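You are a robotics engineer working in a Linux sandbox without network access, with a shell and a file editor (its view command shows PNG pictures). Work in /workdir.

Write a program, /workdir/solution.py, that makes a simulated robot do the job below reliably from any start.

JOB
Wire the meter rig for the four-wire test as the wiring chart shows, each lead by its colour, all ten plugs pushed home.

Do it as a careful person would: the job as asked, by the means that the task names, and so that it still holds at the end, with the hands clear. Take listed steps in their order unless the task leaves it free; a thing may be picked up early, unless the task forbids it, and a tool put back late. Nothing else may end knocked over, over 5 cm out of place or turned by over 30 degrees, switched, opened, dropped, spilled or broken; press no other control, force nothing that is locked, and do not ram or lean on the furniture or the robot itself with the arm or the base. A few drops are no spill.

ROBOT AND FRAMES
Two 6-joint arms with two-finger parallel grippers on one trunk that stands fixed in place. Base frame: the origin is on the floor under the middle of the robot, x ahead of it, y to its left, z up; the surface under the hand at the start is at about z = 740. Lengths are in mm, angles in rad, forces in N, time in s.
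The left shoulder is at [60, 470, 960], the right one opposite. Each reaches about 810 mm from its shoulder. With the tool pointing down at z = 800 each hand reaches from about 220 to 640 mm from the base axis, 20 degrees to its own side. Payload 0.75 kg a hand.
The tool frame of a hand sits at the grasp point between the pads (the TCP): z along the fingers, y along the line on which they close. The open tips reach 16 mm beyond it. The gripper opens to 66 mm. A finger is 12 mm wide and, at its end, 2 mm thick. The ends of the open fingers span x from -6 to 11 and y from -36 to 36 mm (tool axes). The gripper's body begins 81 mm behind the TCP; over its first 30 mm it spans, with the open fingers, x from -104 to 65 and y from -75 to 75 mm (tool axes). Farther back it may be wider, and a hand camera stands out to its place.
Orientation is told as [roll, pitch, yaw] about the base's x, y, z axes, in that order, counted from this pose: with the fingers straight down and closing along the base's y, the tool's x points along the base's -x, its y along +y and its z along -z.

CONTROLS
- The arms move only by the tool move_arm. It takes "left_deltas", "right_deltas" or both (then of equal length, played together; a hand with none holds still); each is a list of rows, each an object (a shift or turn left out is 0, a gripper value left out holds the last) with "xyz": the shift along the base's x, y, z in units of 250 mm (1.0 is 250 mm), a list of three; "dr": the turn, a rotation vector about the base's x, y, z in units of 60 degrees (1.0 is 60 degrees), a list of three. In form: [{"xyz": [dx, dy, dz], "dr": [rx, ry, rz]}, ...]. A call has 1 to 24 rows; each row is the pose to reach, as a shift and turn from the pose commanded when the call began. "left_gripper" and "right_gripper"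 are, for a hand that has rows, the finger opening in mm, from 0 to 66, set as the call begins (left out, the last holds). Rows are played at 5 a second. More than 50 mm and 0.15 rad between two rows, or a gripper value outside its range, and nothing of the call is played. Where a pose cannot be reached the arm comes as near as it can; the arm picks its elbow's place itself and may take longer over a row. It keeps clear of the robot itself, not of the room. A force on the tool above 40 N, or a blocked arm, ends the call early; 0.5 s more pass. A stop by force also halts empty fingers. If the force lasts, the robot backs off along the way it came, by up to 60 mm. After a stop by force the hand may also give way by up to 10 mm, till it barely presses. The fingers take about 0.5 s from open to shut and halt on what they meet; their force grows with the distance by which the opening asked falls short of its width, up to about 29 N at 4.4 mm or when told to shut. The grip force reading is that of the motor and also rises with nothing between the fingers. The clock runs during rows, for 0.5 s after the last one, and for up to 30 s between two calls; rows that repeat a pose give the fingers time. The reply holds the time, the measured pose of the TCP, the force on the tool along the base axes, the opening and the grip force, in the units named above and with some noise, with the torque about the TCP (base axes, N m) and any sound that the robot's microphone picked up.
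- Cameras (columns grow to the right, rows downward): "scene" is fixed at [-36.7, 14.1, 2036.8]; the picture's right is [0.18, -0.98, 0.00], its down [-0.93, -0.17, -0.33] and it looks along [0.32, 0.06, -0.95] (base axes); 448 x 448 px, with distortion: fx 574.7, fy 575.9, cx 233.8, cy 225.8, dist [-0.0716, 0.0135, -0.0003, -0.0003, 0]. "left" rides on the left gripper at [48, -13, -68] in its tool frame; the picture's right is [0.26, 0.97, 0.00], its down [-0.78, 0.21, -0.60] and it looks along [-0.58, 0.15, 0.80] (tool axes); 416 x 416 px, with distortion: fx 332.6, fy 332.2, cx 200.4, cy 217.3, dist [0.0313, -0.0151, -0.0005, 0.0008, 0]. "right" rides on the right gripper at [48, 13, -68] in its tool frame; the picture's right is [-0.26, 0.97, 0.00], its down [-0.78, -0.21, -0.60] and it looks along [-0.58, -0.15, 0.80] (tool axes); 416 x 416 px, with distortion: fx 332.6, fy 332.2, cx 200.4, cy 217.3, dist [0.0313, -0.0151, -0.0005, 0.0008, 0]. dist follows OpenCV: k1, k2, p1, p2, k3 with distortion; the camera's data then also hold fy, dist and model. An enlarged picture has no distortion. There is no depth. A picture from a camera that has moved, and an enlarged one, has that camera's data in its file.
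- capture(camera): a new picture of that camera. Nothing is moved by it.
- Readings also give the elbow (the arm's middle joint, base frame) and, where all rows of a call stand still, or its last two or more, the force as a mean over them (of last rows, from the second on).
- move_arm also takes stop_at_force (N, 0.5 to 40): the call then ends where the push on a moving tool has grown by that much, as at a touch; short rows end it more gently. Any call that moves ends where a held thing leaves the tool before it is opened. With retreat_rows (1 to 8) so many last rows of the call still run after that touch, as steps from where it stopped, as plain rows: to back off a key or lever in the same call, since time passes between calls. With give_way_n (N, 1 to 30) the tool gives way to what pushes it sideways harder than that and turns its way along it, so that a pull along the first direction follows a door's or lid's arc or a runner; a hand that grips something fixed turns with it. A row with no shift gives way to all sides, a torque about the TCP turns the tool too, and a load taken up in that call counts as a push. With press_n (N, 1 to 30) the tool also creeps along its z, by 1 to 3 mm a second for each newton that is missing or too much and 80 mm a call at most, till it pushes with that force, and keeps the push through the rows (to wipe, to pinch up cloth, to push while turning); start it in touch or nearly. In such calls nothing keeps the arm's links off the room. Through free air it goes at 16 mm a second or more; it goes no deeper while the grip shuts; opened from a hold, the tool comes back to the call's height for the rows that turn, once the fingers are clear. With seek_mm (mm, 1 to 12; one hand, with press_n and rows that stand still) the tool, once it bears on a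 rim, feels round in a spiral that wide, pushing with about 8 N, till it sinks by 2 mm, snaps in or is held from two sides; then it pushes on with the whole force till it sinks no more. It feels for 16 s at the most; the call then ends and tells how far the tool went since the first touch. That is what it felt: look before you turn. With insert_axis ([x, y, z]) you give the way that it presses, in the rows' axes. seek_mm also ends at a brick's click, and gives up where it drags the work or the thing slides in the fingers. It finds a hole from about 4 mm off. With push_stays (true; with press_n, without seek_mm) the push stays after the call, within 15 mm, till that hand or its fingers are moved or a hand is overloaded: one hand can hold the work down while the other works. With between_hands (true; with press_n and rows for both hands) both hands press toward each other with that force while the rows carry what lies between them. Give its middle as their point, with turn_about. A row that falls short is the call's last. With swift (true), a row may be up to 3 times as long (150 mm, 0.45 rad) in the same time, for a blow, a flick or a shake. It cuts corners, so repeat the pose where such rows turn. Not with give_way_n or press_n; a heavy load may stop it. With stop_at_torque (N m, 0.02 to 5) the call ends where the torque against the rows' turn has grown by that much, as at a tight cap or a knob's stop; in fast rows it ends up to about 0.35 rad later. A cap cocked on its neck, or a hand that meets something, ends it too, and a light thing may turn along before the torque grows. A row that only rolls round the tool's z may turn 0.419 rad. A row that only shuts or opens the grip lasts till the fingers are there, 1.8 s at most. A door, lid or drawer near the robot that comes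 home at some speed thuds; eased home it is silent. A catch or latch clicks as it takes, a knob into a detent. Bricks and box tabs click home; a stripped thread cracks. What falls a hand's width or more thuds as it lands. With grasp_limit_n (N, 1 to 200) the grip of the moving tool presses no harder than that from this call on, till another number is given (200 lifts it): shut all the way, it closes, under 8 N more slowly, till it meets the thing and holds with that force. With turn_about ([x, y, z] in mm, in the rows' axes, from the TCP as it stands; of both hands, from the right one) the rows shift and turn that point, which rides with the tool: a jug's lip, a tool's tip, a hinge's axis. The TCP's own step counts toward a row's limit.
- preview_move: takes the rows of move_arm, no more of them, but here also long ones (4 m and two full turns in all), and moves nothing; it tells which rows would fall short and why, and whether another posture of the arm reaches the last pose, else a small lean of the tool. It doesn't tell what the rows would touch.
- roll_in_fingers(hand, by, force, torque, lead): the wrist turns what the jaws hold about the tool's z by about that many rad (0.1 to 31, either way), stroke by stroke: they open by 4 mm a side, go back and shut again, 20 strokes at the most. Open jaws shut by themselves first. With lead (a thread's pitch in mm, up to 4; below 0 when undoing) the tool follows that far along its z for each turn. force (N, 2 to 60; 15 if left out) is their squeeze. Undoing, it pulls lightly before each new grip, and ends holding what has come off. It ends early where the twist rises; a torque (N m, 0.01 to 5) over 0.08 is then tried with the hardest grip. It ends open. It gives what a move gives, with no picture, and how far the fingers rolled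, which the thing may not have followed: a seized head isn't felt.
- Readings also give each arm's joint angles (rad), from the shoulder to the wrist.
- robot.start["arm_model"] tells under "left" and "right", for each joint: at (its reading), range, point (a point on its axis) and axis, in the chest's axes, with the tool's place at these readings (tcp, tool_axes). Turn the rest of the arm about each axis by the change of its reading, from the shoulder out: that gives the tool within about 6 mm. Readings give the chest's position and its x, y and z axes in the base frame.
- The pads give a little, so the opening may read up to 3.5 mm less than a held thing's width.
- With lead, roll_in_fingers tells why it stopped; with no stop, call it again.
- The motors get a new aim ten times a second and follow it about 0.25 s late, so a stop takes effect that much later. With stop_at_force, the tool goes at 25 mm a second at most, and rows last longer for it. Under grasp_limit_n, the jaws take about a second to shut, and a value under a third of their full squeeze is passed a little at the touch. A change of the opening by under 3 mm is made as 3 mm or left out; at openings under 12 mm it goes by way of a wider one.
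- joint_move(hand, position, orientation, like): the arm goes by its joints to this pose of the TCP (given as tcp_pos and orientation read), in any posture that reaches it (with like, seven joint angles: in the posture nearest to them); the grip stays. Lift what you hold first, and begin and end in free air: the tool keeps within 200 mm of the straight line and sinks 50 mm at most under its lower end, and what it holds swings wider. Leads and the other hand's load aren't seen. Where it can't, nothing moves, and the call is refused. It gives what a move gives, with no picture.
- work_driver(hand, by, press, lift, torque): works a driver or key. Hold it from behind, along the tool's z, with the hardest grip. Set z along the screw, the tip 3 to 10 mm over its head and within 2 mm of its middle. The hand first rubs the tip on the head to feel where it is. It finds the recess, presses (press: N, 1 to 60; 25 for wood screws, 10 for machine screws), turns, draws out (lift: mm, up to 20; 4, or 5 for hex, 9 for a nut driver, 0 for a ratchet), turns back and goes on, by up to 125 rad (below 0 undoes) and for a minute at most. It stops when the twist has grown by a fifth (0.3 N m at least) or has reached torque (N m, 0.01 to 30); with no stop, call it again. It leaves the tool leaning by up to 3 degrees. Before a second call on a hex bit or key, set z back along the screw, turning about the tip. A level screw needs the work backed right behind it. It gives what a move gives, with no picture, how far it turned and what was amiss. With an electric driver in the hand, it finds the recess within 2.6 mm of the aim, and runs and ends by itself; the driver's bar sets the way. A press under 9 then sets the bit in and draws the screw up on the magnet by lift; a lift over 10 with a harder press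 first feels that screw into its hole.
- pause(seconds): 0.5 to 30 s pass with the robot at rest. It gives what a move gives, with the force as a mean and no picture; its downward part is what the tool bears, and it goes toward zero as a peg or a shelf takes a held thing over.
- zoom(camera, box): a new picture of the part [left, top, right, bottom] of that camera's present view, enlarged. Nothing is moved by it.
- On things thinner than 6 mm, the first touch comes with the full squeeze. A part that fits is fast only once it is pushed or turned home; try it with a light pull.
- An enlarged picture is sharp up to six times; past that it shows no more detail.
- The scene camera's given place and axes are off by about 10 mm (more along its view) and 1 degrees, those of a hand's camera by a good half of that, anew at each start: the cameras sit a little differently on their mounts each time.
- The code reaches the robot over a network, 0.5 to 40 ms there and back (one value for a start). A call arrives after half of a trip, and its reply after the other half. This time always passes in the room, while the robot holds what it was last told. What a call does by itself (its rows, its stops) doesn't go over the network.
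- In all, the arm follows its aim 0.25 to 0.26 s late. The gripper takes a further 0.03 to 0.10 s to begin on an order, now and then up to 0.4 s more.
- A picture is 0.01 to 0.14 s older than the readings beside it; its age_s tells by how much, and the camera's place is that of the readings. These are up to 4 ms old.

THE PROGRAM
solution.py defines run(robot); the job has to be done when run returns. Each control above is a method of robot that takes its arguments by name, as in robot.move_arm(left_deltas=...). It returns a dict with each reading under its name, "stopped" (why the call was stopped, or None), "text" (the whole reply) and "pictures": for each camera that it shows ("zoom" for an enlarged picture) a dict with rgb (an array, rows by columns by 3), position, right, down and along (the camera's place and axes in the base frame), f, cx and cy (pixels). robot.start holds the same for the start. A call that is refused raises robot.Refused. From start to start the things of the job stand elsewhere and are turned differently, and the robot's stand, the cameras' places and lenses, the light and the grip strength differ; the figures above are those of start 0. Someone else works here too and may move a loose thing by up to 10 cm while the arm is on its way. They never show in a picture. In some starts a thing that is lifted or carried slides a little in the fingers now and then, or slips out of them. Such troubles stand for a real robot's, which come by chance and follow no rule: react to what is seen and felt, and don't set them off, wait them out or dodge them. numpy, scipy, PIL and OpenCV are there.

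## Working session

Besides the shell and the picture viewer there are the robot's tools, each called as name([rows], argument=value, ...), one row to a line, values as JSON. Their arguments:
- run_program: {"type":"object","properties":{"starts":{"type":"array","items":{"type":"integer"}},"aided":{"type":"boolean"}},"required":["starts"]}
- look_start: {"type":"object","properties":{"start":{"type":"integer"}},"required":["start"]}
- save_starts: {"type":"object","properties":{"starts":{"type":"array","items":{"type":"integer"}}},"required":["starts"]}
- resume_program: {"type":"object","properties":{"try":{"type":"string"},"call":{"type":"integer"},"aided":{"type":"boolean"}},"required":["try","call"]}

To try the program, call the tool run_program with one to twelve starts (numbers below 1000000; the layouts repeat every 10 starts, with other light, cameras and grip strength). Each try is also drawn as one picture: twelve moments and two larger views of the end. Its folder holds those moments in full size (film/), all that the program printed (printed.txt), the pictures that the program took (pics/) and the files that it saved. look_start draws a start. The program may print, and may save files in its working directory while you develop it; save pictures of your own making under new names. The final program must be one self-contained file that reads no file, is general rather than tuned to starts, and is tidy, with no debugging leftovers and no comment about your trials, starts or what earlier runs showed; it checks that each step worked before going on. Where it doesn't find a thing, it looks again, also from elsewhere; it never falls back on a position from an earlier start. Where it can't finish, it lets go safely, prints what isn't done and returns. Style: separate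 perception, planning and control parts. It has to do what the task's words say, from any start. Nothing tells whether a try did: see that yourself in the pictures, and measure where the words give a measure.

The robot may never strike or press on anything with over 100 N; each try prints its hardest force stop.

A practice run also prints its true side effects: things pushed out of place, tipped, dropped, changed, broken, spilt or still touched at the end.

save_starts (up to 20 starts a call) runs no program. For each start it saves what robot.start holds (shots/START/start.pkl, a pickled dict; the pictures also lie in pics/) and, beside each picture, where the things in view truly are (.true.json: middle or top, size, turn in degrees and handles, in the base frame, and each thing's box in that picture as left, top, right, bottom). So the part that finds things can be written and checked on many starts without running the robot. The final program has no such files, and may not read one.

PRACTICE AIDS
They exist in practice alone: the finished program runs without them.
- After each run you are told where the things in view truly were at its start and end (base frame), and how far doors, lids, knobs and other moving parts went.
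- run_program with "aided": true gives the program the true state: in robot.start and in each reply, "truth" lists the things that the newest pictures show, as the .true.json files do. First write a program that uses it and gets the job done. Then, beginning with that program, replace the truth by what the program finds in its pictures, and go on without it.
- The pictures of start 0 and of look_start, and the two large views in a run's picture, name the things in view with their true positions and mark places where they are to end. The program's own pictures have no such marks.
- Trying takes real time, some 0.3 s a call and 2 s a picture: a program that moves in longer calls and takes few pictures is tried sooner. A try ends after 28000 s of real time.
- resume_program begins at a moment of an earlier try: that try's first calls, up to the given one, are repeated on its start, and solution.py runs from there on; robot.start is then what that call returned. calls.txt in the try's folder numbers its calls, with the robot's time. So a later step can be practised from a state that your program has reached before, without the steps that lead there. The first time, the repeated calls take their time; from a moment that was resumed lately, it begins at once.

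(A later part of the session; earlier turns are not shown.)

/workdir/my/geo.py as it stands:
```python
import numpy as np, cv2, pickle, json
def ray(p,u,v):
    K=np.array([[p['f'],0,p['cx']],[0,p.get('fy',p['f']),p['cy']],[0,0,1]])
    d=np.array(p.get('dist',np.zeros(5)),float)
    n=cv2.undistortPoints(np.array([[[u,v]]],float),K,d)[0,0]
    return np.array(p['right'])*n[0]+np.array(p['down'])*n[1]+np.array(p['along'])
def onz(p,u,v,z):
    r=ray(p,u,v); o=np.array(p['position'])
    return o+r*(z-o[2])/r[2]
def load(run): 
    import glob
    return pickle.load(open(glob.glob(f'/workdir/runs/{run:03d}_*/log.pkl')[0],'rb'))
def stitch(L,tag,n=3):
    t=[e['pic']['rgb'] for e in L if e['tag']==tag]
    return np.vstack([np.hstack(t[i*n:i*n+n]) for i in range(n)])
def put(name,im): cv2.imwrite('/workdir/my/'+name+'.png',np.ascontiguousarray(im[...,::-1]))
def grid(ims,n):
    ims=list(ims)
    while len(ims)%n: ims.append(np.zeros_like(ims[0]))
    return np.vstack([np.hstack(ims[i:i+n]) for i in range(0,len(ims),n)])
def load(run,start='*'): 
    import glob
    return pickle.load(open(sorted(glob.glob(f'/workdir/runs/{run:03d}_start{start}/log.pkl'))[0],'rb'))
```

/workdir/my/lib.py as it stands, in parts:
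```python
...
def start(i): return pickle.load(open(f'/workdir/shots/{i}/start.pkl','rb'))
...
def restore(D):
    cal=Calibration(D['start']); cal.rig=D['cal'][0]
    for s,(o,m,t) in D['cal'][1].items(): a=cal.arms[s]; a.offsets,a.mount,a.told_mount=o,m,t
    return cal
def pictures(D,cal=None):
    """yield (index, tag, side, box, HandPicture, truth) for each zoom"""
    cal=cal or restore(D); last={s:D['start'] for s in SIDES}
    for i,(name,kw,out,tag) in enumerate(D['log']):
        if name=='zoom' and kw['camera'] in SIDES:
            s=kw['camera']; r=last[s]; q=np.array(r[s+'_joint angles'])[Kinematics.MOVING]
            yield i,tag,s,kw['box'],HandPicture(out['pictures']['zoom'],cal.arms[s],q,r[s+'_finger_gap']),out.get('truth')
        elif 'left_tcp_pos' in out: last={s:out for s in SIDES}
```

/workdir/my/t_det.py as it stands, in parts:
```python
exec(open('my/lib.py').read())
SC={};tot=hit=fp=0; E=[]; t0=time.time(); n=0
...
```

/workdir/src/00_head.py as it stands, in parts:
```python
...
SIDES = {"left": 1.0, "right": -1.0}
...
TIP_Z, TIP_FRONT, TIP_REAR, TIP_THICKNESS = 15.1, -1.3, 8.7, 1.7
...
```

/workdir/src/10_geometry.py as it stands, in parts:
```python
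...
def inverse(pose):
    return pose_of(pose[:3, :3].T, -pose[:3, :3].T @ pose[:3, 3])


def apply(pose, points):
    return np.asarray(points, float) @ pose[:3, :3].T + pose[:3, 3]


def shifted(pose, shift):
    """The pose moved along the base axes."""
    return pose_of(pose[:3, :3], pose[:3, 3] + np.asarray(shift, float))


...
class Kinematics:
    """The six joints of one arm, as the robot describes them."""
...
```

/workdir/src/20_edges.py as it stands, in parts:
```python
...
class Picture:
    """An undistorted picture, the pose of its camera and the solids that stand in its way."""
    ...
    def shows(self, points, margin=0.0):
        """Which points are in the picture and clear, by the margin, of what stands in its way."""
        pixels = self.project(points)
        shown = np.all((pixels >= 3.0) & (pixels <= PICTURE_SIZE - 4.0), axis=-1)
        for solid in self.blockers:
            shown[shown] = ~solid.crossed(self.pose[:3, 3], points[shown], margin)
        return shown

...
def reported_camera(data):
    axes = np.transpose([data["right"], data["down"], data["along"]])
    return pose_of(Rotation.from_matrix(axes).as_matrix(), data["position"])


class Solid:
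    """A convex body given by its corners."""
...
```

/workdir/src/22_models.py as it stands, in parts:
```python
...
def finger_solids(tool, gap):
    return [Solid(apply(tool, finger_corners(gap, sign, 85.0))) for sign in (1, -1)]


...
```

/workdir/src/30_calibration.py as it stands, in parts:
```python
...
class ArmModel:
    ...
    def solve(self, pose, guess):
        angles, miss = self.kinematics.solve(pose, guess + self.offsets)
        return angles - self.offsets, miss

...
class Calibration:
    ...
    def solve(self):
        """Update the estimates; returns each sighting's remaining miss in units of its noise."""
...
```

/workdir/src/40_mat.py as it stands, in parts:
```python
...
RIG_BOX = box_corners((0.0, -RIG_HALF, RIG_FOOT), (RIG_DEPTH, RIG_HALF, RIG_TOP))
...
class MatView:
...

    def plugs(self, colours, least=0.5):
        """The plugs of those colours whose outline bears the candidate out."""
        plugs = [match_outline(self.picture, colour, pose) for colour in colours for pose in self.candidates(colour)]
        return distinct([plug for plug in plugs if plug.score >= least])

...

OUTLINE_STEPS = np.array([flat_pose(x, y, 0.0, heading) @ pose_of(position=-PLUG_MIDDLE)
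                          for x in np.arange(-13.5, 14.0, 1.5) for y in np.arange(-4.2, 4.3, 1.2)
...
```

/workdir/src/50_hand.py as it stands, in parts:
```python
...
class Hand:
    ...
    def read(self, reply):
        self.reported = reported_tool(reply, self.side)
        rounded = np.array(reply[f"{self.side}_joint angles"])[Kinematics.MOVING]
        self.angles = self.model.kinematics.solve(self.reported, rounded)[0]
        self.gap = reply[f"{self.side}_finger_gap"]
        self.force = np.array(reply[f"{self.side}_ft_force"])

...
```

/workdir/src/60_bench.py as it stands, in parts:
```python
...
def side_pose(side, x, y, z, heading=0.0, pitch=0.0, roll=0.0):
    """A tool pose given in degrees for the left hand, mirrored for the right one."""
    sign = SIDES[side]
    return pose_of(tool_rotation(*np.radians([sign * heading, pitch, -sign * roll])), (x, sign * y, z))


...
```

```bash
cd /workdir && sed -i 's/def plugs(self, colours, least=0.5)/def plugs(self, colours, least=0.6)/' src/40_mat.py && cat > my/t_cov.py <<'E'
exec(open('my/lib.py').read())
D=load(13,3); cal=restore(D); rig=Solid(apply(cal.rig,RIG_BOX))
x,y=np.mgrid[180:680:2.,-460:520:2.]; P=np.stack([x,y,0*x+746],-1)
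ims=[]
for view in [(420,330,1060,-90,-15),(420,330,1060,-75,-15),(400,320,1040,-60,-10),(400,310,1080,-75,-20)]:
    im=np.zeros(x.shape+(3,),np.uint8)
    for k,side in enumerate(SIDES):
        T=side_pose(side,*view); m=cal.arms[side]; q0=np.array(D['start'][side+'_joint angles'])[Kinematics.MOVING]
        q,miss=m.solve(T,q0); print(view,side,q,round(miss,2))
        lens=D['start']['pictures'][side]
        p=Picture(dict(rgb=np.zeros((416,416,3)),f=lens['f'],cx=lens['cx'],cy=lens['cy']),T@m.mount,finger_solids(T,66)+[rig])
        im[...,k]=p.shows(P,1.5)*200
    for xx in (250,350,450,550): im[(xx-180)//2]=255
    for yy in (-300,0,300): im[:,(yy+460)//2]=255
    ims.append(im[::-1,::-1])
put('a',grid(ims,2))
E
python3 my/t_cov.py
cat > my/t_stand.py <<'E'
exec(open('my/lib.py').read())
ims=[]
for i in (0,1,2,3):
    d=start(i)['pictures']['scene']; p=Picture(d,reported_camera(d)); im=cv2.resize(d['rgb'],None,fx=1.5,fy=1.5)
    K=np.array([[d['f'],0,d['cx']],[0,d.get('fy',d['f']),d['cy']],[0,0,1]])
    for (xx,zz),c in (((200,740),(255,0,0)),((190,780),(0,255,0)),((170,830),(0,255,255))):
        L=apply(inverse(p.pose),[[xx,y,zz] for y in range(-400,401,25)])
        for u,v in cv2.projectPoints(L,np.zeros(3),np.zeros(3),K,np.array(d['dist']))[0][:,0]*1.5: cv2.circle(im,(int(u),int(v)),1,c,-1)
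    ims.append(im); print(d['position'])
put('b',grid(ims,2))
E
python3 my/t_stand.py
```

```text
(420, 330, 1060, -90, -15) left [ 0.5   0.18  1.38 -0.25  1.73 -1.17] 0.0
(420, 330, 1060, -90, -15) right [ 0.49  0.17  1.39 -0.24  1.73 -1.09] 0.0
(420, 330, 1060, -75, -15) left [ 0.48  0.21  1.32 -0.21  1.8  -0.93] 0.01
(420, 330, 1060, -75, -15) right [ 0.47  0.21  1.34 -0.2   1.8  -0.85] 0.0
(400, 320, 1040, -60, -10) left [ 0.48  0.15  1.47 -0.11  1.69 -0.65] 0.0
(400, 320, 1040, -60, -10) right [ 0.46  0.14  1.48 -0.1   1.69 -0.57] 0.01
(400, 310, 1080, -75, -20) left [ 0.57  0.23  1.25 -0.26  1.93 -0.87] 0.0
(400, 310, 1080, -75, -20) right [ 0.56  0.23  1.26 -0.25  1.93 -0.79] 0.0
[ -36.7   14.1 2036.8]
[ 212.1   40.6 1772.1]
[-158.  -400.5 1876.7]
[ 269.7  186.6 1748.8]
```

View /workdir/my/a.png

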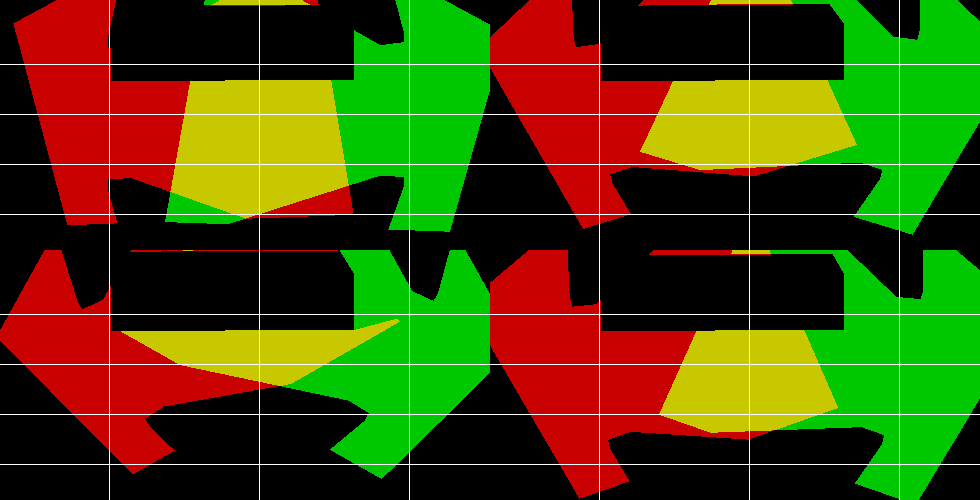

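View /workdir/my/b.png

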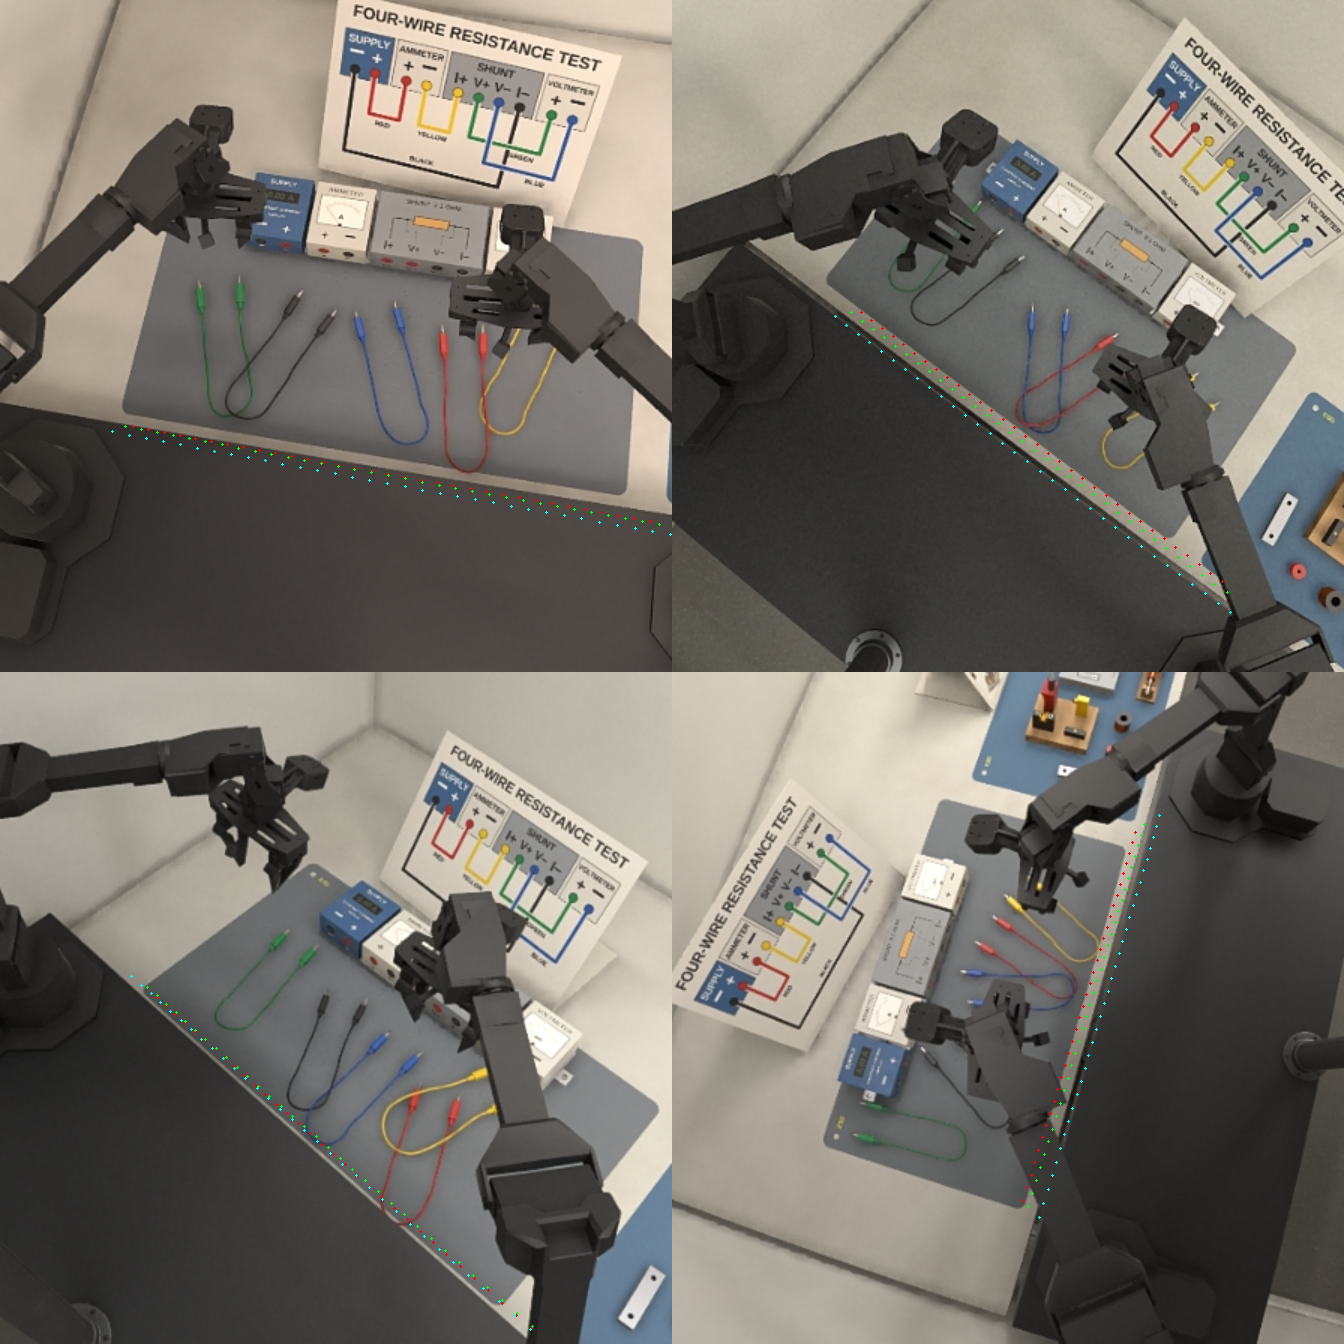

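```bash
cd /workdir && cat > my/t_reach.py <<'E'
exec(open('my/lib.py').read())
D=load(12,0)
for l in D['log']:
    if 'snap' in l[2]['text']: print({k:v for k,v in l[2].items() if k in('heard','stopped','sound')}, list(l[2])); break
cal=restore(D); m=cal.arms['left']; q0=np.array([.5,.2,1.4,0,1.5,.5])
for pitch in (15,22,30):
  for roll in (0,10,20,30,40):
    out=[]
    for y in (150,100,50,0,-50,-100):
        T=side_pose('left',0,0,0,0,pitch,roll); T[:3,3]=np.array([513-19,y,773])-T[:3,:3]@[3.7,0,TIP_Z]
        q,miss=m.solve(T,q0); out.append(q[2] if miss<.1 else 0)
    print(pitch,roll,np.round(out,2))
print('pick')
for pitch in (15,22,30):
  for x in (350,400,450,490):
    out=[]
    for y in (100,50,0,-50,-100):
        T=side_pose('left',0,0,0,0,pitch,0); T[:3,3]=np.array([x,y,747])-T[:3,:3]@[3.7,0,TIP_Z]
        q,miss=m.solve(T,q0); q2,miss2=m.solve(shifted(T,(0,0,70)),q0); out.append((q[2] if miss<.1 else 0,q2[2] if miss2<.1 else 0))
    print(pitch,x,np.round(out,2).T.tolist())
E
python3 my/t_reach.py
```

```text
{'stopped': None, 'heard': 'snap'} ['stopped', 'text', 'clock', 'left_tcp_pos', 'left_orientation', 'left_ft_force', 'left_ft_torque', 'left_finger_gap', 'left_finger_force', 'left_joint angles', 'left_elbow', 'right_tcp_pos', 'right_orientation', 'right_ft_force', 'right_ft_torque', 'right_finger_gap', 'right_finger_force', 'right_joint angles', 'right_elbow', "left joints allow a turn about the tool's z of", 'chest position', 'chest axes', 'heard', 'truth', 'pictures']
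15 0 [1.4  1.19 0.9  0.   0.   0.  ]
15 10 [1.53 1.35 1.12 0.8  0.   0.  ]
15 20 [1.63 1.48 1.29 1.04 0.66 0.  ]
15 30 [1.72 1.58 1.42 1.21 0.94 0.  ]
15 40 [1.78 1.66 1.52 1.34 1.11 0.78]
22 0 [1.51 1.31 1.05 0.65 0.   0.  ]
22 10 [1.63 1.45 1.24 0.95 0.   0.  ]
22 20 [1.73 1.57 1.39 1.16 0.83 0.  ]
22 30 [1.81 1.67 1.51 1.31 1.05 0.65]
22 40 [1.87 1.75 1.6  1.42 1.2  0.9 ]
30 0 [1.61 1.42 1.18 0.84 0.   0.  ]
30 10 [1.72 1.55 1.34 1.08 0.67 0.  ]
30 20 [1.81 1.66 1.48 1.25 0.95 0.  ]
30 30 [1.89 1.75 1.59 1.39 1.14 0.78]
30 40 [1.95 1.82 1.67 1.49 1.27 0.99]
pick
15 350 [[1.71, 1.49, 1.23, 0.87, 0.0], [1.69, 1.47, 1.2, 0.83, 0.0]]
15 400 [[1.57, 1.34, 1.05, 0.58, 0.0], [1.54, 1.31, 1.02, 0.52, 0.0]]
15 450 [[1.39, 1.14, 0.79, 0.0, 0.0], [1.36, 1.11, 0.75, 0.0, 0.0]]
15 490 [[1.21, 0.93, 0.0, 0.0, 0.0], [1.18, 0.9, 0.0, 0.0, 0.0]]
22 350 [[1.77, 1.55, 1.3, 0.96, 0.0], [1.75, 1.54, 1.28, 0.93, 0.0]]
22 400 [[1.64, 1.42, 1.14, 0.75, 0.0], [1.62, 1.4, 1.12, 0.71, 0.0]]
22 450 [[1.48, 1.25, 0.93, 0.0, 0.0], [1.46, 1.23, 0.91, 0.0, 0.0]]
22 490 [[1.32, 1.07, 0.68, 0.0, 0.0], [1.31, 1.05, 0.64, 0.0, 0.0]]
30 350 [[1.83, 1.61, 1.36, 1.04, 0.0], [1.82, 1.6, 1.35, 1.03, 0.44]]
30 400 [[1.71, 1.49, 1.23, 0.87, 0.0], [1.7, 1.49, 1.22, 0.86, 0.0]]
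30 450 [[1.57, 1.34, 1.05, 0.59, 0.0], [1.56, 1.33, 1.04, 0.57, 0.0]]
30 490 [[1.43, 1.19, 0.86, 0.0, 0.0], [1.42, 1.18, 0.85, 0.0, 0.0]]
```

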